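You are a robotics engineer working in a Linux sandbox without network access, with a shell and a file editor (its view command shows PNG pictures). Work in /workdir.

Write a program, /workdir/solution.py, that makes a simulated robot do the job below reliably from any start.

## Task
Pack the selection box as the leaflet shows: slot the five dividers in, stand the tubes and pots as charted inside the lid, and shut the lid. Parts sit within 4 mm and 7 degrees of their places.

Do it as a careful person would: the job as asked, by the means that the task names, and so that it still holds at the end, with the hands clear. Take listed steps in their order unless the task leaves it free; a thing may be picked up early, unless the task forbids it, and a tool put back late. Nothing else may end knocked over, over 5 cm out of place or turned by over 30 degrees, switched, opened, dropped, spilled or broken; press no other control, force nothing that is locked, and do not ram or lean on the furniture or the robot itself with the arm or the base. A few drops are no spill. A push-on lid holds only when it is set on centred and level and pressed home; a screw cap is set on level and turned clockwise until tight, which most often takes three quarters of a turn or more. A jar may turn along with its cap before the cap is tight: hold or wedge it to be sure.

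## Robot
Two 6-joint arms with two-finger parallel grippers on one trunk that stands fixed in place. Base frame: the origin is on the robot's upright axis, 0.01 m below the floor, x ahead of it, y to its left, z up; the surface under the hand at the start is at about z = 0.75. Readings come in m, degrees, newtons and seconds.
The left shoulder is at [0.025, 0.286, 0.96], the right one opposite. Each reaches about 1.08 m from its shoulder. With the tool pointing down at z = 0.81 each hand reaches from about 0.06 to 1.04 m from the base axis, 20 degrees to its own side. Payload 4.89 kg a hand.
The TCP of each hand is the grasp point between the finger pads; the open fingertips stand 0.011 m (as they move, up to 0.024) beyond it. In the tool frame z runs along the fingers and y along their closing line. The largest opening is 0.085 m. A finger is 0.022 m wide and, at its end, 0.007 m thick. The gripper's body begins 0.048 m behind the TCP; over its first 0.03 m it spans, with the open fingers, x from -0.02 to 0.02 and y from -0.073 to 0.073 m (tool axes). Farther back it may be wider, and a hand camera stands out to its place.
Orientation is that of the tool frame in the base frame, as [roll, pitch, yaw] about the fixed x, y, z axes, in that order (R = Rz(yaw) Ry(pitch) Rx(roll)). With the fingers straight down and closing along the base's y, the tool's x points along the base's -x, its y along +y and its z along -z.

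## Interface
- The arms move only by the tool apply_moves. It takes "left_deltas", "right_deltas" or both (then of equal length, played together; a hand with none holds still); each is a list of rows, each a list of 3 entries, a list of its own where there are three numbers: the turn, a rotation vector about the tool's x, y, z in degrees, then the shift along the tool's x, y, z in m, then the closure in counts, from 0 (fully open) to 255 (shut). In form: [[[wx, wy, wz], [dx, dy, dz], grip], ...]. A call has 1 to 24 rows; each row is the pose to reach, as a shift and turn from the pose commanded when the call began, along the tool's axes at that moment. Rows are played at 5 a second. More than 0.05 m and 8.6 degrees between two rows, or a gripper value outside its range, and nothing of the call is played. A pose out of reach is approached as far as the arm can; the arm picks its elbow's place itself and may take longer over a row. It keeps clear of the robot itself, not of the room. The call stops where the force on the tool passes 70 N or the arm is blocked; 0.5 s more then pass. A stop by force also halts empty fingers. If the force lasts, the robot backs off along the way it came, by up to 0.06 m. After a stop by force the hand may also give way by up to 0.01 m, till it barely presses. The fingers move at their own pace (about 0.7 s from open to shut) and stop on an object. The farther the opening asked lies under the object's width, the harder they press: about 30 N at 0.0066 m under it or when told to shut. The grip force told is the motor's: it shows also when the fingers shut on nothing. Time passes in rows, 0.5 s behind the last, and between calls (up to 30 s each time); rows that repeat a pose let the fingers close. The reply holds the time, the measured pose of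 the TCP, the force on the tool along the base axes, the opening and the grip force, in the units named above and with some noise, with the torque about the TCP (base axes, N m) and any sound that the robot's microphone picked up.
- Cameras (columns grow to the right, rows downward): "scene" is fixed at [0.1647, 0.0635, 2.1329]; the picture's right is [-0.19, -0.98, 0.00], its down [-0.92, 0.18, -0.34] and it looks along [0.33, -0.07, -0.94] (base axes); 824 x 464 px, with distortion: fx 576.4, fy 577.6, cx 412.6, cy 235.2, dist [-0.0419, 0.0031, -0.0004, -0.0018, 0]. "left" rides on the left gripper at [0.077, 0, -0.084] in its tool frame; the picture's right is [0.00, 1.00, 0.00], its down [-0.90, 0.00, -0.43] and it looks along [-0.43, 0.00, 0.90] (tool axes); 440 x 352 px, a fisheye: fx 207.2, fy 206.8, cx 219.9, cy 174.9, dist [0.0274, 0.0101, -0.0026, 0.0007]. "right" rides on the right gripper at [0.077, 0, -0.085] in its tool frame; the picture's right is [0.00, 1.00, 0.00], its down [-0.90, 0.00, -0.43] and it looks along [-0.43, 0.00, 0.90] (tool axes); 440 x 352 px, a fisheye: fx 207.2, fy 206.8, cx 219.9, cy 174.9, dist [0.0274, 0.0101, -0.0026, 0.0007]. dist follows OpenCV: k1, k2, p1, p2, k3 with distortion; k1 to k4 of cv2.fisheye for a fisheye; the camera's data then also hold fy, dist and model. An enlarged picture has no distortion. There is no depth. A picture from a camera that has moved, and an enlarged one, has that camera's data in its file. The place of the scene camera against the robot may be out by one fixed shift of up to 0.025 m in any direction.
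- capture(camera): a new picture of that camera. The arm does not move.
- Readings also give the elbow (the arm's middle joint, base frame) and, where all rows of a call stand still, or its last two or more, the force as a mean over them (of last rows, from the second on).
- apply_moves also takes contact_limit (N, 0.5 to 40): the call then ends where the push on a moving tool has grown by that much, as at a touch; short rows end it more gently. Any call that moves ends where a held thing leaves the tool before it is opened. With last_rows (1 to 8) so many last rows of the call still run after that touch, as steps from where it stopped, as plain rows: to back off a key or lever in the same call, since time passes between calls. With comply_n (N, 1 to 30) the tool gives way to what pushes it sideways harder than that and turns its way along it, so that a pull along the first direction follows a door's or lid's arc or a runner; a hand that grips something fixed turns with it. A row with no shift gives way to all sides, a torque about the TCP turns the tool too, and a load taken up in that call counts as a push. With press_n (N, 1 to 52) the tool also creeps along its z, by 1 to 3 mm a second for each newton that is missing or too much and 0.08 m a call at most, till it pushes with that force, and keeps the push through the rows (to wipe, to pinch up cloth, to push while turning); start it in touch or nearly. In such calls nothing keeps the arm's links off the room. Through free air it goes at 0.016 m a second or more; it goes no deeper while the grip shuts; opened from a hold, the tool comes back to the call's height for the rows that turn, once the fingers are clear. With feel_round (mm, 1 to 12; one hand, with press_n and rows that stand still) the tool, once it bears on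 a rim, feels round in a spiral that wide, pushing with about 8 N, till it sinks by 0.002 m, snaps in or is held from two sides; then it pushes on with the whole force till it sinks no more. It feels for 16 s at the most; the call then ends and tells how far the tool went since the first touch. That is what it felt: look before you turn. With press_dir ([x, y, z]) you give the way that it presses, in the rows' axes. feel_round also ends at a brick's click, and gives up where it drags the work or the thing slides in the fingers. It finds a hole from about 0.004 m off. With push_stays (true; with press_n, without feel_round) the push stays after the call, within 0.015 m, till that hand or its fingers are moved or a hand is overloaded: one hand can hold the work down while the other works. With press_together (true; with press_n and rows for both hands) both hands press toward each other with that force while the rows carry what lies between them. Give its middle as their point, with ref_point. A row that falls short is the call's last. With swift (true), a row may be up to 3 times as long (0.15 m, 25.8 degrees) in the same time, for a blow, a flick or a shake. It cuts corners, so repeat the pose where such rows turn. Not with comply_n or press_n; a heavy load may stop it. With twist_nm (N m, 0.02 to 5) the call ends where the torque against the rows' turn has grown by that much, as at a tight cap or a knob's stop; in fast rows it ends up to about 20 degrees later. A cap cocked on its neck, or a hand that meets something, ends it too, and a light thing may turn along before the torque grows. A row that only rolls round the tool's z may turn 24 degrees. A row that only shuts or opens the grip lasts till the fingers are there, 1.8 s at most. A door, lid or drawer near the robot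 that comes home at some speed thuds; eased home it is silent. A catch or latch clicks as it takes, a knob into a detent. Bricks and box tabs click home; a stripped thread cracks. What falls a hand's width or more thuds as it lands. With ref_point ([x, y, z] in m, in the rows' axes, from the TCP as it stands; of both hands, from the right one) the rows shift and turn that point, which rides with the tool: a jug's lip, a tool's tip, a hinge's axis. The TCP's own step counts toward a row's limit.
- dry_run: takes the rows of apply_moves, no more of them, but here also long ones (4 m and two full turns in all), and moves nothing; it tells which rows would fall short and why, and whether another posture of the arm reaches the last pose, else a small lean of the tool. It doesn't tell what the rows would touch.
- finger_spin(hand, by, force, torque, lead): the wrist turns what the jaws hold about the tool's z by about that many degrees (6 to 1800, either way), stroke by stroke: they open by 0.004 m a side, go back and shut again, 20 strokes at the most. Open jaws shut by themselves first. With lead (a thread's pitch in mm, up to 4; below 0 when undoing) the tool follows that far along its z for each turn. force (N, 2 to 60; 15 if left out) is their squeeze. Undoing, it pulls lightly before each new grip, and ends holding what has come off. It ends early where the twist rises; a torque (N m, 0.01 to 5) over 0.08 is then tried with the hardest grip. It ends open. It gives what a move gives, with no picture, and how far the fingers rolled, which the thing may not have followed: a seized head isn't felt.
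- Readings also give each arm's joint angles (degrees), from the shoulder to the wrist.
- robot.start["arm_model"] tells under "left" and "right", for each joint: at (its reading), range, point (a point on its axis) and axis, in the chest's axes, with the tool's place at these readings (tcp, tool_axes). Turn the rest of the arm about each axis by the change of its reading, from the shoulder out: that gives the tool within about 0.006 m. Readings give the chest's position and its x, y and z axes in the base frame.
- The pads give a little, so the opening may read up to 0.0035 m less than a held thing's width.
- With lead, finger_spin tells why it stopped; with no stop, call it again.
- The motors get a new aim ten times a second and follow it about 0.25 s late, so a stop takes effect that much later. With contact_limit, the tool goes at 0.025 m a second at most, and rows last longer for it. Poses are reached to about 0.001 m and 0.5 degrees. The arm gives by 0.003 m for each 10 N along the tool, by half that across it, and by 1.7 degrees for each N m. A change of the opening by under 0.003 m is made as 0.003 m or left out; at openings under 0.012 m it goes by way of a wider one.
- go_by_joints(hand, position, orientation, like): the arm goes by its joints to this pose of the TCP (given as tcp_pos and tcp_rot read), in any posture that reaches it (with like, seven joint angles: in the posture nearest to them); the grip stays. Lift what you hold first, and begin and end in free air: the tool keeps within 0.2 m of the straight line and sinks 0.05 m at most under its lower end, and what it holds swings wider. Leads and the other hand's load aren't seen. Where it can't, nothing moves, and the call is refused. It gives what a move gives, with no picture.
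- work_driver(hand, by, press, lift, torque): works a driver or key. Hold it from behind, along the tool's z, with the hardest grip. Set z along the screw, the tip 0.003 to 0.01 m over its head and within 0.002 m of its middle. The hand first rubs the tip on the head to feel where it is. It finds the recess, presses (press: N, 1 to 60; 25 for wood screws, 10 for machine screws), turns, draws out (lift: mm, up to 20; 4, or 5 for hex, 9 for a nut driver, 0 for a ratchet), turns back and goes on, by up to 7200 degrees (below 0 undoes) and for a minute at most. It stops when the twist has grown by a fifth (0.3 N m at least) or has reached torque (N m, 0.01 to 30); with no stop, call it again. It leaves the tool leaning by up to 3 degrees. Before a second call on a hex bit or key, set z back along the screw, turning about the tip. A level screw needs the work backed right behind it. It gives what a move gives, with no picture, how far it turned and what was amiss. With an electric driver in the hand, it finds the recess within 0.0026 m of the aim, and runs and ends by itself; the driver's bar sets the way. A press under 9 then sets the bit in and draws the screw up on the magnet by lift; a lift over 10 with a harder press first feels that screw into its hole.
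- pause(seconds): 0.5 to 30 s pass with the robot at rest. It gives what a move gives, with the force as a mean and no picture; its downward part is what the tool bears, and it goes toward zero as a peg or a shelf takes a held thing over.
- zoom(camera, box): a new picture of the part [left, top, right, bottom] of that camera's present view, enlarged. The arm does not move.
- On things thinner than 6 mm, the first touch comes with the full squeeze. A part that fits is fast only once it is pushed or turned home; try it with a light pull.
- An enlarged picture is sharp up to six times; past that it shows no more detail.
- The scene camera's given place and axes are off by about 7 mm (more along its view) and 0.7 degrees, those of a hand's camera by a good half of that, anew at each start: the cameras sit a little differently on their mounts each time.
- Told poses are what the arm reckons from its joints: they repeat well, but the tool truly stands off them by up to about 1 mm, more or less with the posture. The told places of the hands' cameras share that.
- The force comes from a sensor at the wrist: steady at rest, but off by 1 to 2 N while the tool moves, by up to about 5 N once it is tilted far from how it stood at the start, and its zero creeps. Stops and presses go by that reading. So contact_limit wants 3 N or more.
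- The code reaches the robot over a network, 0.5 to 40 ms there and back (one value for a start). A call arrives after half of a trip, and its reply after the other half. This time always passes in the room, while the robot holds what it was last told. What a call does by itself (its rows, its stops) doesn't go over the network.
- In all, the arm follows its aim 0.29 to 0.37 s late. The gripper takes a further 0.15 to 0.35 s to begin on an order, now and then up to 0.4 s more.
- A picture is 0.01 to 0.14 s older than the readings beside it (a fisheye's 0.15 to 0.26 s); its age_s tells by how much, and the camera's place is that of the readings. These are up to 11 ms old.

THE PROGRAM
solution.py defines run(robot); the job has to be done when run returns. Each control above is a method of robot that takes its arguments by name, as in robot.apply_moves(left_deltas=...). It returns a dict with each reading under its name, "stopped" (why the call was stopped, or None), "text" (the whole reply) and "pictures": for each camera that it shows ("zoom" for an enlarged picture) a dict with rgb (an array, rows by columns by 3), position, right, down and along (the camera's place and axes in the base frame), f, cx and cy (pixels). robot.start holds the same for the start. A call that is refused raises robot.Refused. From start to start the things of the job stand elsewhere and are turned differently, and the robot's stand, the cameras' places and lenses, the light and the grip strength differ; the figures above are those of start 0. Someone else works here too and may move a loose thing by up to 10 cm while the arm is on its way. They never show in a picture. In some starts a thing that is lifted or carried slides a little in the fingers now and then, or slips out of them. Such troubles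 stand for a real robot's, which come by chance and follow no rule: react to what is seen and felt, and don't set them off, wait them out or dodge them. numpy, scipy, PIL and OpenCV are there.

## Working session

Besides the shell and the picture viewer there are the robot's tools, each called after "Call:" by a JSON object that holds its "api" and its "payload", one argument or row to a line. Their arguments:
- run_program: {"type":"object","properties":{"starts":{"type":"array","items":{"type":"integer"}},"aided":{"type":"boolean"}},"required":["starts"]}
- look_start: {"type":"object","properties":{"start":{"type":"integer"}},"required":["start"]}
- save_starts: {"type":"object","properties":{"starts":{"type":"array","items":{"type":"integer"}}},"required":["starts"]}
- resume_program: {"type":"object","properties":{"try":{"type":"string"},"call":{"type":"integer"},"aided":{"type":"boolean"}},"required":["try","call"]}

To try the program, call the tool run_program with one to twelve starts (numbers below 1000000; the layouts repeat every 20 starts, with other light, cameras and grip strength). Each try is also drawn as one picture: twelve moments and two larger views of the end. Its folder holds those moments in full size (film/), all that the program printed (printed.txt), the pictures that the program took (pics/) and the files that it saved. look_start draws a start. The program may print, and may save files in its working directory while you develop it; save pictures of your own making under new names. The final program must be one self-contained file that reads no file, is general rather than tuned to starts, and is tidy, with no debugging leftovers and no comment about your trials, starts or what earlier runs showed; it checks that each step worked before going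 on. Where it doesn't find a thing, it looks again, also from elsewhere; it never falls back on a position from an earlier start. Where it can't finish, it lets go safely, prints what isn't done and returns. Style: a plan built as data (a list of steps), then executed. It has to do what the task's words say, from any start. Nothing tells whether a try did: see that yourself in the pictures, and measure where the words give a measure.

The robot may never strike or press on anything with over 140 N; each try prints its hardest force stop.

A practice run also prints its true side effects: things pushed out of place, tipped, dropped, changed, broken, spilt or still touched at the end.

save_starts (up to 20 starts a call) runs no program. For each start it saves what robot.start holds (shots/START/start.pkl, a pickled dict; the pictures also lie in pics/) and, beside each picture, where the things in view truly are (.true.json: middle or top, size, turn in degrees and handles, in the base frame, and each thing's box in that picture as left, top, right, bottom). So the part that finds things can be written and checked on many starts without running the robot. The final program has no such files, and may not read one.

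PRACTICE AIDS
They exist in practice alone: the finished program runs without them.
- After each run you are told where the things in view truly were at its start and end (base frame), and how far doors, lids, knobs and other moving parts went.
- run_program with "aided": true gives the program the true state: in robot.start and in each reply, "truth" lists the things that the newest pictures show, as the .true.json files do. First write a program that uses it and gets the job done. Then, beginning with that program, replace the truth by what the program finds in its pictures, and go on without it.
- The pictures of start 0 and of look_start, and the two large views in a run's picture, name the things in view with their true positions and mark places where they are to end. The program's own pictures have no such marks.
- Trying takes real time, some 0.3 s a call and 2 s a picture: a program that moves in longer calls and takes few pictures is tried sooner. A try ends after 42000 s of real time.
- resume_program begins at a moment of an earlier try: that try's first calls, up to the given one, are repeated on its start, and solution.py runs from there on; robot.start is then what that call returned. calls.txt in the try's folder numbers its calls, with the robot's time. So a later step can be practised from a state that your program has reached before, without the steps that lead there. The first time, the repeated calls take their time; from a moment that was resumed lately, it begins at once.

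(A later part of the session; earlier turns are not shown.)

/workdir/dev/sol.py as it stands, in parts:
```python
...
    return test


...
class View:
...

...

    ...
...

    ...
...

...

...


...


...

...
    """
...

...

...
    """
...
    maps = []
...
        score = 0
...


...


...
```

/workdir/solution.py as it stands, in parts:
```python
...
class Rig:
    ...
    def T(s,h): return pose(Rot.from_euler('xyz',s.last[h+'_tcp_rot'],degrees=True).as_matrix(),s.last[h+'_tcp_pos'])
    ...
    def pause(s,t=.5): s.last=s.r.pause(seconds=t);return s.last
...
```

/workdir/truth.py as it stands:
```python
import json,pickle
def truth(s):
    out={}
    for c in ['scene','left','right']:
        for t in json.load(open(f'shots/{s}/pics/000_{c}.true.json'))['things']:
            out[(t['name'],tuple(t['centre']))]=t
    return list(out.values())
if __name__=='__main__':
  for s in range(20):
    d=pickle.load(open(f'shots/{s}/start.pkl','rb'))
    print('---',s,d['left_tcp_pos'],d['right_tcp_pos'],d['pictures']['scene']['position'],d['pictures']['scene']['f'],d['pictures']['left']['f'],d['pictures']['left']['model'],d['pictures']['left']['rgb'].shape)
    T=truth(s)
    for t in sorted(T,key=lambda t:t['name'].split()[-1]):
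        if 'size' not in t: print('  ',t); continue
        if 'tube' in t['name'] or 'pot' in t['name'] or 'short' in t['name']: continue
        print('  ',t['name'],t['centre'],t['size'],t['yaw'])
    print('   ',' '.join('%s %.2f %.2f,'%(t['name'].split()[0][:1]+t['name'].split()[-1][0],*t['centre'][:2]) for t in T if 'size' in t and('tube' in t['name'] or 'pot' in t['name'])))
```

View /tmp/m.png

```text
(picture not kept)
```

```bash
cd /workdir
mkdir -p src; cat > src/10_geometry.py <<'E'
"""Packs the selection box: dividers in, tubes and pots as charted, lid shut.

Lengths are in metres and angles in degrees. Poses are 4 x 4 matrices in the base frame.
"""
import itertools
import math
from dataclasses import dataclass

import cv2
import numpy as np
from scipy.optimize import least_squares
from scipy.spatial.transform import Rotation

# The box's frame: origin under its middle, x along it, y toward the hinge.
BOX_X, BOX_Y, BOX_TOP, BOX_FLOOR, WALL = 0.1188, 0.0486, 0.0316, 0.004, 0.0028
PITCH, RIB = 0.0468, 0.005
LID_DEPTH, LID_OPEN = 0.0215, 112.0
# A divider's frame: origin in the middle of its lower edge, x along it, z up.
LONG_HALF, SHORT_HALF, DIVIDER_HEIGHT, CARD = 0.1153, 0.0451, 0.028, 0.0028
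# The holder's frame: origin under its middle, y toward the long divider.
HOLDER_HALF, HOLDER_TOP, HOLDER_BLOCKS = 0.0798, 0.0076, 0.016
LONG_SEAT, SHORT_SEAT_Y, SHORT_SEATS_X = 0.0615, -0.0304, (-0.0612, -0.0204, 0.0204, 0.0612)
# The leaflet's frame: origin in the middle of its foot, x toward its back.
LEAFLET_HALF, LEAFLET_LENGTH, LEAFLET_LEAN = 0.212, 0.307, 29.0
# The arms.
SHOULDER, UPPER_ARM, FOREARM = (0.06, 0.42, 0.96), 0.425, 0.392
WRIST_ASIDE, WRIST_LINK, TOOL_LENGTH = 0.134, 0.1, 0.242
MAX_SPAN, MAX_ROLL, FULL_OPEN = 0.8125, 172.0, 0.085
NOMINAL_TABLE = 0.745
WORK_X, WORK_Y = (0.3, 1.25), (-0.65, 0.75)
HUES = {"red": 0, "orange": 24, "yellow": 50, "green": 112, "purple": 274}


class Trouble(Exception):
    """A step did not go as it should."""


# ---------------------------------------------------------------- geometry

def frame(rotation=np.eye(3), origin=(0, 0, 0)):
    pose = np.eye(4)
    pose[:3, :3], pose[:3, 3] = rotation, origin
    return pose


def shift(x=0.0, y=0.0, z=0.0):
    return frame(origin=(x, y, z))


def turn(axis, degrees):
    i, j = {"x": (1, 2), "y": (2, 0), "z": (0, 1)}[axis]
    c, s = math.cos(math.radians(degrees)), math.sin(math.radians(degrees))
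    pose = np.eye(4)
    pose[i, i], pose[i, j], pose[j, i], pose[j, j] = c, -s, s, c
    return pose


def nudge(six):
    """The pose of a shift and a rotation vector."""
    return frame(cv2.Rodrigues(np.radians(six[3:]))[0], six[:3])


def inverse(pose):
    return frame(pose[:3, :3].T, -pose[:3, :3].T @ pose[:3, 3])


def apply(pose, points):
    return np.asarray(points, float) @ pose[:3, :3].T + pose[:3, 3]


def norm(vectors):
    return np.linalg.norm(vectors, axis=-1)


def unit(vectors):
    return vectors / np.maximum(norm(vectors), 1e-12)[..., None]


def wrap(degrees):
    return (degrees + 180) % 360 - 180


def yaw_of(pose):
    return math.degrees(math.atan2(pose[1, 0], pose[0, 0]))


def distance(a, b):
    return float(norm(a[:3, 3] - b[:3, 3]))


def angle(a, b):
    return math.degrees(math.acos(np.clip((np.sum(a[:3, :3] * b[:3, :3]) - 1) / 2, -1, 1)))


def pointing(heading, tilt=0.0):
    """Fingers down, the camera looking toward the heading; a tilt swings the fingers that way."""
    return turn("z", heading) @ turn("y", 180 - tilt)


def lattice(xs, ys, zs):
    return np.array(list(itertools.product(xs, ys, zs)), float)


def circle(radius, z, count=48):
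    t = np.linspace(0, 2 * math.pi, count, endpoint=False)
    return np.c_[radius * np.cos(t), radius * np.sin(t), np.full(count, z)]


def balls(points, radius):
    return np.c_[points, np.full(len(points), radius)]


def moved_balls(pose, some):
    return np.c_[apply(pose, some[:, :3]), some[:, 3]]


class Solid:
    """A cuboid between two corners, its upright edges rounded: an obstacle to hands and sight."""

    def __init__(self, pose, low, high, rounding=0.0):
        low, high = np.array(low, float), np.array(high, float)
        self.to_local = inverse(pose @ shift(*(low + high) / 2))
        self.half, self.rounding = abs(high - low) / 2, rounding

    def gap(self, points):
        q = abs(apply(self.to_local, points)) - self.half
        x, y, z = q[..., 0] + self.rounding, q[..., 1] + self.rounding, q[..., 2]
        side = np.hypot(np.maximum(x, 0), np.maximum(y, 0)) + np.minimum(np.maximum(x, y), 0)
        side -= self.rounding
        return np.hypot(np.maximum(side, 0), np.maximum(z, 0)) + np.minimum(np.maximum(side, z), 0)

    def hides(self, eye, points):
        start = apply(self.to_local, eye)
        ray = apply(self.to_local, points) - start + 1e-9
        a, b = (-self.half - 0.001 - start) / ray, (self.half + 0.001 - start) / ray
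        enter, leave = np.minimum(a, b).max(-1), np.maximum(a, b).min(-1)
        return (enter < leave) & (leave > 0) & (enter < 1 - 0.004 / norm(ray))
E
cat > src/20_vision.py <<'E'


# ---------------------------------------------------------------- vision

def tint(hue, spread, least, most=1.0):
    """A test for colours near a hue whose saturation lies between two bounds."""
    def test(rgb):
        h, s, v = np.moveaxis(cv2.cvtColor(rgb.astype(np.float32), cv2.COLOR_RGB2HSV), -1, 0)
        return (abs(wrap(h - hue)) <= spread) & (s >= least) & (s <= most) & (v > 18)
    return test


def is_pale(rgb):
    return tint(0, 180, 0.0, 0.3)(rgb) & (rgb[..., 1] > 70)


is_plum = tint(323, 24, 0.2)
is_wood = tint(31, 13, 0.34, 0.8)
is_mint = tint(135, 35, 0.08, 0.4)
IS_COLOUR = {name: tint(hue, 22 if name in ("green", "purple") else 12,
                        0.35 if name in ("green", "purple") else 0.5) for name, hue in HUES.items()}


class View:
    """A white-balanced picture with its camera's pose and the balls of the hand in front of it."""

    def __init__(self, picture, gains, mount=np.eye(4), screen=np.zeros((0, 4))):
        self.rgb = (picture["rgb"] * gains).astype(np.float32)
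        self.smooth = cv2.GaussianBlur(self.rgb, (0, 0), 0.7)
        axes = np.c_[picture["right"], picture["down"], picture["along"]]
        self.told = frame(Rotation.from_matrix(axes).as_matrix(), picture["position"])
        self.pose, self.screen = self.told @ mount, screen
        self.focal = np.array([picture["f"], picture.get("fy", picture["f"])])
        self.centre = np.array([picture["cx"], picture["cy"]])
        self.model, self.dist = picture.get("model"), picture.get("dist")

    @property
    def eye(self):
        return self.pose[:3, 3]

    def pixels(self, local):
        """Where points given in the camera's frame fall in the picture."""
        if self.model == "fisheye":
            t = np.arctan2(norm(local[..., :2]), local[..., 2])
            bent = t * np.polyval([*self.dist[::-1], 1], t * t)
            return unit(local[..., :2]) * bent[..., None] * self.focal + self.centre
        flat = local[..., :2] / np.maximum(local[..., 2:], 1e-3)
        if self.model == "radial":
            flat = flat * (1 + self.dist[0] * np.minimum(norm(flat), 1.5) ** 2)[..., None]
        return flat * self.focal + self.centre

    def project(self, points):
        return self.pixels(apply(inverse(self.pose), points))

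    def frames(self, points):
        uv = self.project(points)
        return ((uv > 4) & (uv < np.array(self.rgb.shape[1::-1]) - 5)).all(-1)

    def sees(self, points, solids=()):
        points = np.asarray(points, float)
        seen = self.frames(points)
        for solid in solids:
            seen &= ~solid.hides(self.eye, points)
        rays, centres = points - self.eye, self.screen[:, :3] - self.eye
        along = np.clip(unit(rays) @ centres.T, 0, norm(rays)[:, None])
        off = norm(centres) ** 2 - 2 * along * (unit(rays) @ centres.T) + along ** 2
        return seen & (off > (self.screen[:, 3] + 0.0015) ** 2).all(1)

    def at(self, uv, image=None):
        uv = np.clip(uv, -1e4, 1e4).astype(np.float32)
        return cv2.remap(self.smooth if image is None else image, uv[..., 0], uv[..., 1],
                         cv2.INTER_LINEAR)

    def colours(self, points):
        """The colours at a grid of points (a plain list counts as one row)."""
        uv = self.project(points)
        return self.at(uv if uv.ndim == 3 else uv[None])

    def edges(self, uv, normals, inside, reach):
        """How far along each normal the colour stops being 'inside', and where that was found."""
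        steps = np.arange(-reach - 6.0, reach + 7)
        line = uv[:, None] + steps[:, None] * normals[:, None]
        aside = (normals[:, ::-1] * [1, -1])[:, None]
        sharp, soft = (sum(self.at(line + k * aside, image) for k in (-1.5, 0, 1.5)) / 3
                       for image in (self.rgb, self.smooth))
        member = inside(soft).astype(np.float32)
        other = (1 - member) * (soft.max(-1) > 10)
        behind = np.array([[1, 1, 1, 0, 0, 0, 0, 0, 0]]) / 3
        score = np.minimum(cv2.filter2D(member, -1, behind), cv2.filter2D(other, -1, behind[:, ::-1]))
        rank = score + 0.1 * cv2.filter2D(member, -1, np.array([[1.0, 0, -1]])) - 0.1 * abs(steps) / reach
        rows, best = np.arange(len(uv)), rank[:, 6:-6].argmax(1) + 6
        slope = norm(np.diff(sharp, axis=1) * [0.55, 0.75, 0.35])
        near = best[:, None] + np.arange(-2, 2)
        peak = near[rows, slope[rows[:, None], near].argmax(1)]
        a, b, c = (np.log(slope[rows, peak + k] + 2) for k in (-1, 0, 1))
        fine = np.clip(0.5 * (a - c) / np.minimum(a - 2 * b + c, -1e-3), -1, 1)
        return steps[peak] + 0.5 + fine, score[rows, best] > 0.9

    def outline(self, pose, corners, solids):
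        """Visible points of a convex part's outline (in its own frame), their pixels and normals."""
        local = apply(inverse(self.pose) @ pose, corners)
        flat = local[:, :2] / np.maximum(local[:, 2:], 1e-3)
        hull = cv2.convexHull((flat * 1000).astype(np.float32), returnPoints=False)[:, 0]
        ring = corners[np.r_[hull, hull[0]]]
        run = np.r_[0, np.cumsum(norm(np.diff(ring, axis=0)))]
        marks = (np.arange(160) + 0.5) * run[-1] / 160
        points, ahead = (np.array([np.interp(marks + d, run, axis) for axis in ring.T]).T
                         for d in (0, 1e-5))
        seen = self.sees(apply(pose, points), solids)
        uv = self.project(apply(pose, points))
        normals = unit(self.project(apply(pose, ahead)) - uv)[:, ::-1] * [1, -1]
        return points[seen], uv[seen], normals[seen]


def white_gains(rgb):
    """Gains that turn the grey bench and walls neutral."""
    pixels = cv2.blur(rgb, (5, 5)).astype(np.float32)
    gains = np.ones(3)
    for most in (0.2, 0.1):
        grey = pixels[tint(0, 180, 0, most)(pixels * gains) & (pixels[..., 1] > 75)]
        if len(grey):
            gains = np.median(grey.mean(1, keepdims=True) / grey, axis=0)
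    return gains


@dataclass
class Fit:
    pose: np.ndarray
    share: float        # the part of the visible outline on which the picture has an edge
    count: int          # the number of such points
    mount: np.ndarray


def fit_outline(views, parts, pose, freedom, reach, solids=(), mount_freedom=(0,) * 6):
    """Moves a model, and the camera's mount if that is free, till its outline meets the edges.

    parts are pairs of a convex part's corners and its colour test. freedom is the expected error
    along and about the model's axes (0 where fixed), and reach how far off edges are sought.
    """
    spread = np.r_[freedom, mount_freedom].astype(float)
    free = np.flatnonzero(spread)
    mount = inverse(views[0].told) @ views[0].pose

    def unpack(x):
        full = np.zeros(12)
        full[free] = x * spread[free]
        return pose @ nudge(full[:6]), mount @ nudge(full[6:])

    def misses(x):
        placed, mounted = unpack(x)
        return np.concatenate([
            ((view.pixels(apply(inverse(view.told @ mounted) @ placed, points)) - uv) * normals).sum(1)
            for view, points, uv, normals in found])

    x = np.zeros(len(free))
    for part_of_reach in (1, 0.5, 0.15, 0):
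        placed, mounted = unpack(x)
        found, sought = [], 0
        for view, (corners, inside) in itertools.product(views, parts):
            view.pose = view.told @ mounted
            points, uv, normals = view.outline(placed, corners, solids)
            if len(points):
                scale = view.focal[0] / distance(view.pose, placed)
                offsets, ok = view.edges(uv, normals, inside, int(part_of_reach * reach * scale) + 3)
                found.append((view, points[ok], (uv + offsets[:, None] * normals)[ok], normals[ok]))
                sought += len(points)
        if sum(len(entry[1]) for entry in found) < 12:
            return Fit(pose, 0.0, 0, mount)
        soft = 0.6 + 0.2 * part_of_reach * reach * scale

        def costs(x):
            miss = misses(x) / soft
            return np.r_[0.5 * np.sign(miss) * np.sqrt(np.log1p(miss ** 2)), x]
        x = least_squares(costs, x, max_nfev=25).x
    good = int((abs(misses(x)) < max(1.2, 0.0005 * scale)).sum())
    placed, mounted = unpack(x)
    return Fit(placed, good / sought, good, mounted)


def bench_grid(z, step, xs=WORK_X, ys=WORK_Y):
    x, y = np.meshgrid(np.arange(*xs, step), np.arange(*ys, step))
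    return np.stack([x, y, np.full_like(x, z)], -1)


def spot(views, pattern, table, yaws):
    """The pose on the bench at which a pattern of colour patches matches best, and its score.

    A pattern lists (colour test, height, patches), each patch as (x0, x1, y0, y1, weight).
    """
    step, size = 0.004, 60
    maps = []
    for test, height, _ in pattern:
        grid = bench_grid(table + height, step)
        colours = [view.colours(grid) for view in views]
        hits = [test(c) for c in colours]
        looks = sum((hit | (c.max(-1) > 60)).astype(np.float32) for hit, c in zip(hits, colours))
        maps.append(sum(hit.astype(np.float32) for hit in hits) / np.maximum(looks, 1))
    around = bench_grid(0, 1, (-size, size + 1), (-size, size + 1)) * step
    best = (-np.inf, None)
    for yaw in yaws:
        x, y, _ = np.moveaxis(apply(turn("z", -yaw), around), -1, 0)
        score = 0
        for image, (_, _, patches) in zip(maps, pattern):
            masks = [((x >= x0) & (x <= x1) & (y >= y0) & (y <= y1), w) for x0, x1, y0, y1, w in patches]
            kernel = sum(w * mask / mask.sum() for mask, w in masks)
            score = score + cv2.filter2D(image, -1, kernel, borderType=cv2.BORDER_CONSTANT)
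        if score.max() > best[0]:
            x, y, _ = grid[np.unravel_index(score.argmax(), score.shape)]
            best = (float(score.max()), shift(x, y, table) @ turn("z", yaw))
    return best[1], best[0]


def island(half_x, half_y, border):
    """Patches that score 1 for a rectangle of a colour with none of it around."""
    ratio = half_x * half_y / ((half_x + border) * (half_y + border) - half_x * half_y)
    return [(-half_x, half_x, -half_y, half_y, 1 + ratio),
            (-half_x - border, half_x + border, -half_y - border, half_y + border, -1 - ratio)]


BOX_PATTERN = [(is_plum, 0.02, island(BOX_X, BOX_Y, 0.03)),
               (is_mint, 0.118, [(-0.11, 0.11, 0.086, 0.103, 0.3), (-0.11, 0.11, -0.103, -0.086, -0.3)])]
HOLDER_PATTERN = [(is_wood, HOLDER_TOP, island(HOLDER_HALF, HOLDER_HALF, 0.025))]
LEAFLET_PATTERN = [
    (is_mint, 0.064, [(0.026, 0.044, y - 0.036, y + 0.036, 0.2) for y in (0.051, -0.051, -0.153)]
     + [(x, x + 0.012, -0.19, 0.09, -0.3) for x in (-0.016, 0.074)]),
    (is_plum, 0.152, [(0.075, 0.093, y - 0.036, y + 0.036, 0.15) for y in (0.155, 0.051, -0.051, -0.153)]
     + [(0.03, 0.045, -0.19, 0.19, -0.4)])]
BOX_PARTS = [(lattice((-BOX_X, BOX_X), (-BOX_Y, BOX_Y), (0, BOX_TOP)), is_plum)]
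HOLDER_PARTS = [(lattice(*[(-HOLDER_HALF, HOLDER_HALF)] * 2, (0, HOLDER_TOP - 0.0008)), is_wood)]
E
cat > src/30_arm.py <<'E'


# ---------------------------------------------------------------- arms

def fingertip(opening):
    """How far the fingertips stand beyond the TCP."""
    return math.sqrt(0.05715 ** 2 - (opening / 2 - 0.005) ** 2) - 0.0332


def hand_balls(opening, camera):
    """The gripper and its camera as balls (x, y, z, radius) in the tool's frame."""
    tip, y = fingertip(opening), opening / 2
    knuckle, elbow = (y + 0.026, tip - 0.051), (0.057 + 0.11 * opening, -0.066 - 0.28 * opening)
    finger = np.vstack([
        balls(lattice((-0.0075, -0.0025, 0.0025, 0.0075), [y + 0.0035],
                      tip - np.array([0.0035, 0.01, 0.017, 0.024, 0.031])), 0.0035),
        balls(lattice((-0.004, 0.004), [y + 0.0082], tip - np.array([0.012, 0.02, 0.028, 0.036])), 0.005),
        balls(lattice((-0.007, 0.007), (y + 0.008, y + 0.017), [tip - 0.047]), 0.0075),
        balls([(x, *p) for x in (-0.006, 0.006) for p in np.linspace(knuckle, elbow, 5)], 0.008),
        balls([(x, *p) for x in (-0.0115, 0.0115)
               for p in np.linspace((y + 0.008, tip - 0.045), (0.013, -0.082), 5)[1:]], 0.0075),
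        balls([(0, 0.012, -0.066), (0, 0.033, -0.085)], 0.015),
        balls([(-0.045, 0.008, -0.098), (-0.045, 0.008, -0.115)], 0.012)])
    return np.vstack([finger, finger * [1, -1, 1, 1], balls(circle(0.028, -0.114, 10), 0.011),
                      balls(lattice([0], [0], (-0.145, -0.175, -0.205)), 0.042),
                      balls([camera + (0.005, 0, -0.019)], 0.022)])


def grip_counts(opening):
    widths, counts = (0, 0.0185, 0.0312, 0.0484, 0.0653, FULL_OPEN), (255, 200, 160, 110, 60, 0)
    return int(round(np.interp(opening, widths, counts)))


class Arm:
    """One arm with its gripper and camera."""

    def __init__(self, robot, name):
        self.robot, self.name, self.side = robot, name, 1 if name == "left" else -1
        self.shoulder = np.array(SHOULDER) * (1, self.side, 1)
        self.reading = robot.start
        self.aim, self.opening = self.pose, FULL_OPEN
        self.load, self.hold = None, None      # the part in the fingers, and its pose in the tool
        picture = robot.start["pictures"][name]
        self.gains, self.mount = white_gains(picture["rgb"]), np.eye(4)
        self.lens = View(picture, self.gains)
        self.told_camera = inverse(self.pose) @ self.lens.told

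    @property
    def pose(self):
        rotation = Rotation.from_euler("xyz", self.reading[self.name + "_tcp_rot"], degrees=True)
        return frame(rotation.as_matrix(), self.reading[self.name + "_tcp_pos"])

    @property
    def width(self):
        return self.reading[self.name + "_gripper_width"]

    @property
    def force(self):
        return np.array(self.reading[self.name + "_ft_force"])

    @property
    def camera(self):
        return self.told_camera @ self.mount

    def body(self, opening=None):
        """The balls of the hand as it is now with its load, or of the empty hand at an opening."""
        hand = hand_balls(min(self.width, FULL_OPEN) if opening is None else opening, self.camera[:3, 3])
        if opening is None and self.load:
            return np.vstack([moved_balls(self.hold, self.load.balls), hand])
        return hand

    def posture(self, poses):
        """For each tool pose: the shoulder-to-wrist span (inf out of reach), the hand's heading
        counted on through the wrist's roll, and the balls of the wrist and forearm."""
        poses = np.asarray(poses)
        x, z, up = poses[:, :3, 0], poses[:, :3, 2], np.array([0, 0, 1.0])
        wrist = poses[:, :3, 3] - TOOL_LENGTH * z - self.shoulder
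        bearing = (np.arctan2(wrist[:, 1], wrist[:, 0])
                   + self.side * np.arcsin(np.minimum(WRIST_ASIDE / norm(wrist[:, :2]), 1)))
        ahead = np.c_[np.cos(bearing), np.sin(bearing), 0 * bearing]
        aside = np.cross(up, ahead)
        link = unit(np.cross(z, aside))
        knee = wrist - WRIST_LINK * link
        end = knee + self.side * WRIST_ASIDE * aside
        span = norm(end)
        roll = np.degrees(np.arctan2((np.cross(link, x) * z).sum(1), -(link * x).sum(1)))
        along = (span ** 2 + UPPER_ARM ** 2 - FOREARM ** 2) / (2 * span)
        rise = np.sqrt(np.maximum(UPPER_ARM ** 2 - along ** 2, 0))
        elbow = unit(end) * along[:, None] + np.cross(unit(end), aside) * rise[:, None]
        centres = [wrist, wrist - 0.05 * link, knee - 0.008 * link, (knee + end) / 2,
                   end + self.side * 0.01 * aside] + [end + k * (elbow - end) for k in (0.15, 0.3, 0.45, 0.6)]
        ok = ((span < MAX_SPAN) & ((end * ahead).sum(1) > 0.17) & (abs(roll) < MAX_ROLL)
              & (abs((z * aside).sum(1)) < 0.9))
        return np.where(ok, span, np.inf), np.degrees(bearing) + roll, np.stack(centres, 1) + self.shoulder

    def between(self, start, end, parts):
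        """Poses on the straight way from start to end, turning the way that the wrist can."""
        swings, headings = [], []
        for pose in (start, end):
            axis = np.cross((0, 0, -1), pose[:3, 2])
            swings.append(unit(axis) * math.degrees(math.atan2(norm(axis), -pose[2, 2])))
            headings.append(yaw_of(nudge(np.r_[0, 0, 0, -swings[-1]]) @ pose) + 180)
        wound = np.diff(self.posture([start, end])[1])[0]
        sweep = wound + wrap(headings[1] - headings[0] - wound)
        first, last = np.r_[start[:3, 3], swings[0]], np.r_[end[:3, 3], swings[1]]
        return [nudge(first + k * (last - first)) @ pointing(headings[0] + k * sweep) for k in parts]

    def leg(self, start, end, stride):
        """The rows from start to end, easing in and out."""
        probe = self.between(start, end, np.linspace(0, 1, 9))
        turning = 8 * max(angle(a, b) for a, b in zip(probe, probe[1:]))
        count = math.ceil(max(distance(start, end) / stride, turning / 8, 0.01))
        paces = np.convolve(np.ones(count), np.ones(3 if stride > 0.01 else 1))
        return self.between(start, end, np.cumsum(paces) / paces.sum())

    def play(self, poses, **options):
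        """Plays poses as rows; returns why it stopped, or None."""
        for chunk in np.array_split(np.array(poses), math.ceil(len(poses) / 21)):
            steps = inverse(self.aim) @ chunk
            turns = Rotation.from_matrix(steps[:, :3, :3]).as_rotvec(degrees=True)
            rows = [[w.tolist(), step[:3, 3].tolist(), grip_counts(self.opening)]
                    for w, step in zip(turns, steps)]
            self.reading = self.robot.apply_moves(**{self.name + "_deltas": rows}, **options)
            stopped = self.reading["stopped"]
            self.aim = self.pose if stopped else chunk[-1]
            if stopped:
                return stopped
        return None

    def move(self, *goals, stride=0.04):
        """Goes through the goals in free air."""
        rows = [row for a, b in zip((self.aim,) + goals, goals) for row in self.leg(a, b, stride)]
        stopped = self.play(rows)
        if stopped:
            raise Trouble(stopped)

    def feel(self, goal, limit, stride=0.003):
        """Goes slowly toward the goal; returns whether something stopped the hand."""
        return bool(self.play(self.leg(self.aim, goal, stride), contact_limit=limit))

    def grip(self, opening):
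        if opening != self.opening:
            self.opening = opening
            self.play([self.aim] * 2)

    def settle(self):
        """Lets the hand come to rest in free air."""
        self.reading = self.robot.pause(seconds=0.5)
        self.aim = self.pose

    def picture(self, points=None):
        """A picture from the hand at rest: enlarged to show the points, or else the whole view."""
        self.settle()
        if points is None:
            picture = self.robot.capture(camera=self.name)["pictures"][self.name]
        else:
            local = apply(inverse(self.pose @ self.camera), points)
            flat = np.clip(local[:, :2] / np.maximum(local[:, 2:], 1e-3), -1.0, 1.0)
            middle, half = (flat.min(0) + flat.max(0)) / 2, max(np.ptp(flat, axis=0).max() / 2, 0.18)
            middle = np.clip(middle, half - 1.0, 1.0 - half)
            uv = self.lens.pixels(lattice(*[(m - half, m + half) for m in middle], [1]))
            box = [uv[:2, 0].mean(), uv[::2, 1].mean(), uv[2:, 0].mean(), uv[1::2, 1].mean()]
            reply = self.robot.zoom(camera=self.name, box=[int(round(side)) for side in box])
            picture = reply["pictures"]["zoom"]
        return View(picture, self.gains, self.mount, moved_balls(self.pose, self.body()[:-1]))
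E
cat > dev/rec.py <<'E'


import pickle as _pickle, traceback as _tb, time as _time
class _Rec:
    def __init__(s, robot):
        s._r = robot; s.start = robot.start; s.Refused = robot.Refused; s.log = [('start', {}, robot.start)]
    def __getattr__(s, name):
        f = getattr(s._r, name)
        def call(**kw):
            r = f(**kw)
            q = dict(r); q['pictures'] = {c: {k: v for k, v in p.items() if k != 'rgb'} for c, p in r.get('pictures', {}).items()}
            s.log.append((name, kw, q))
            extra = {k: v for k, v in r.items() if 'sound' in k or 'heard' in k}
            if r.get('stopped') or extra: dbg('   !', name, (r.get('stopped') or '')[:90], extra)
            return r
        return call
_LOG = []
_REC = [None]
def dbg(*a):
    with np.printoptions(precision=4, suppress=True, linewidth=200):
        _LOG.append('[%d] ' % (len(_REC[0].log) - 1) + ' '.join(('%.4g' % x) if isinstance(x, float) else str(x) for x in a))
_run = run
def run(robot):
    rec = _REC[0] = _Rec(robot); t = _time.process_time()
    try:
        _run(rec)
    except Exception:
        print(_tb.format_exc()[-900:]); dbg(_tb.format_exc())
    finally:
        dbg('cpu', _time.process_time() - t)
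        _pickle.dump(rec.log, open('rec.pkl', 'wb')); open('log.txt', 'w').write('\n'.join(_LOG) + '\n')
E
cat > build.sh <<'E'
#!/bin/bash
cd /workdir
if [ "$1" = final ]; then cat src/*.py | grep -v '^ *dbg(' > solution.py
else cat src/*.py $1 dev/rec.py > solution.py; fi
cat src/*.py > dev/sol.py; echo '
def dbg(*a):
    with np.printoptions(precision=4, suppress=True, linewidth=200): print(*[("%.4g" % x) if isinstance(x, float) else x for x in a])' >> dev/sol.py
python3 -m py_compile solution.py
E
chmod +x build.sh; cat src/*.py > dev/sol.py; cat > dev/t5.py <<'E'
import sys;sys.path.insert(0,'/workdir');sys.path.insert(0,'/workdir/dev')
from sol import *
from truth import *
import time
np.set_printoptions(precision=3,suppress=True)
class R: pass
for s in range(20):
    r=R();r.start=d=pickle.load(open(f'shots/{s}/start.pkl','rb'));T={t['name']:t for t in truth(s)}
    V=[View(p,white_gains(p['rgb'])) for p in d['pictures'].values()]
    b=T['selection box'];zt=b['foot_top_z'][0];t=time.time()
    B,sb=spot(V,BOX_PATTERN,.745,range(0,360,6));H,sh=spot(V,HOLDER_PATTERN,zt,range(0,90,5));L,sl=spot(V,LEAFLET_PATTERN,zt,range(-45,46,3))
    l=T['long divider'];hc=apply(shift(*l['centre'])@turn('z',l['yaw']),[0,-LONG_SEAT,0])
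    a=Arm(r,'left');sp,hd,c=a.posture([a.pose])
    print(s,'box',B[:2,3]-b['centre'][:2],round(wrap(yaw_of(B)-b['yaw'])),'%.2f'%sb,'hold',H[:2,3]-hc[:2],round((yaw_of(H)-l['yaw']+45)%90-45),'%.2f'%sh,'leaf',L[:2,3],round(yaw_of(L)),'%.2f'%sl,'%.1fs'%(time.time()-t),hd)
E
python3 dev/t5.py
```

```text
0 box [-0.01   0.001] -7 0.75 hold [-0.014 -0.009] 0 0.46 leaf [0.844 0.182] -3 0.63 0.8s [0.]
1 box [0.001 0.006] -2 0.89 hold [-0.008 -0.006] -6 0.57 leaf [1.016 0.01 ] -3 0.86 0.8s [-0.1]
2 box [-0.005  0.006] 1 0.94 hold [-0.002  0.   ] 3 0.58 leaf [0.844 0.11 ] 6 0.86 0.8s [0.]
3 box [0.009 0.006] 3 0.62 hold [-0.001  0.01 ] -1 0.42 leaf [ 0.956 -0.062] -3 0.88 0.8s [-0.]
4 box [0.007 0.01 ] 1 0.92 hold [ 0.003 -0.005] -2 0.52 leaf [0.848 0.17 ] 6 0.90 0.8s [0.]
5 box [-0.004 -0.009] 3 1.07 hold [-0.006 -0.007] 1 0.52 leaf [0.896 0.118] 3 0.98 0.8s [-0.]
6 box [0.002 0.005] 1 1.07 hold [-0.004  0.003] -2 0.72 leaf [0.904 0.094] 0 0.84 0.8s [0.]
7 box [-0.001 -0.004] -2 0.88 hold [-0.004 -0.005] -2 0.68 leaf [0.996 0.174] 12 0.88 0.8s [-0.]
8 box [-0.011 -0.007] 1 0.89 hold [-0.016 -0.014] 14 0.52 leaf [1.012 0.078] -3 0.93 0.8s [-0.1]
9 box [-0.001 -0.009] -3 0.96 hold [-0.007 -0.009] -1 0.58 leaf [0.94  0.114] -9 0.86 0.8s [-0.]
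10 box [-0.001  0.003] 3 0.80 hold [-0.017 -0.006] 1 0.61 leaf [0.84  0.126] -3 0.79 0.8s [0.]
11 box [ 0.003 -0.001] 0 0.84 hold [-0.     0.004] 2 0.56 leaf [1.028 0.146] 3 0.97 0.9s [0.]
12 box [ 0.003 -0.005] -1 0.76 hold [-0.001 -0.012] 2 0.63 leaf [0.896 0.194] 9 0.62 0.9s [0.]
13 box [-0.01   0.004] 1 0.75 hold [-0.004 -0.003] 0 0.45 leaf [ 0.932 -0.238] -15 0.75 0.9s [0.]
14 box [-0.001 -0.003] -3 0.85 hold [-0.006 -0.001] -1 0.44 leaf [ 0.98  -0.078] -18 0.94 0.8s [0.]
15 box [-0.005 -0.005] 2 1.06 hold [-0.013 -0.005] -7 0.61 leaf [ 0.948 -0.03 ] -3 0.86 0.8s [0.]
16 box [ 0.004 -0.019] -2 1.06 hold [-0.005 -0.003] -2 0.56 leaf [0.876 0.054] 6 0.83 0.8s [-0.1]
17 box [-0.002  0.   ] 1 0.98 hold [-0.016  0.002] 1 0.37 leaf [0.864 0.038] 6 0.66 0.8s [0.]
18 box [-0.003 -0.002] -2 0.80 hold [-0.006  0.005] -1 0.69 leaf [0.912 0.378] 12 0.85 0.8s [-0.]
19 box [-0.003 -0.002] 2 0.87 hold [-0.005 -0.008] 3 0.56 leaf [ 0.896 -0.042] -3 0.56 0.8s [-0.]
```

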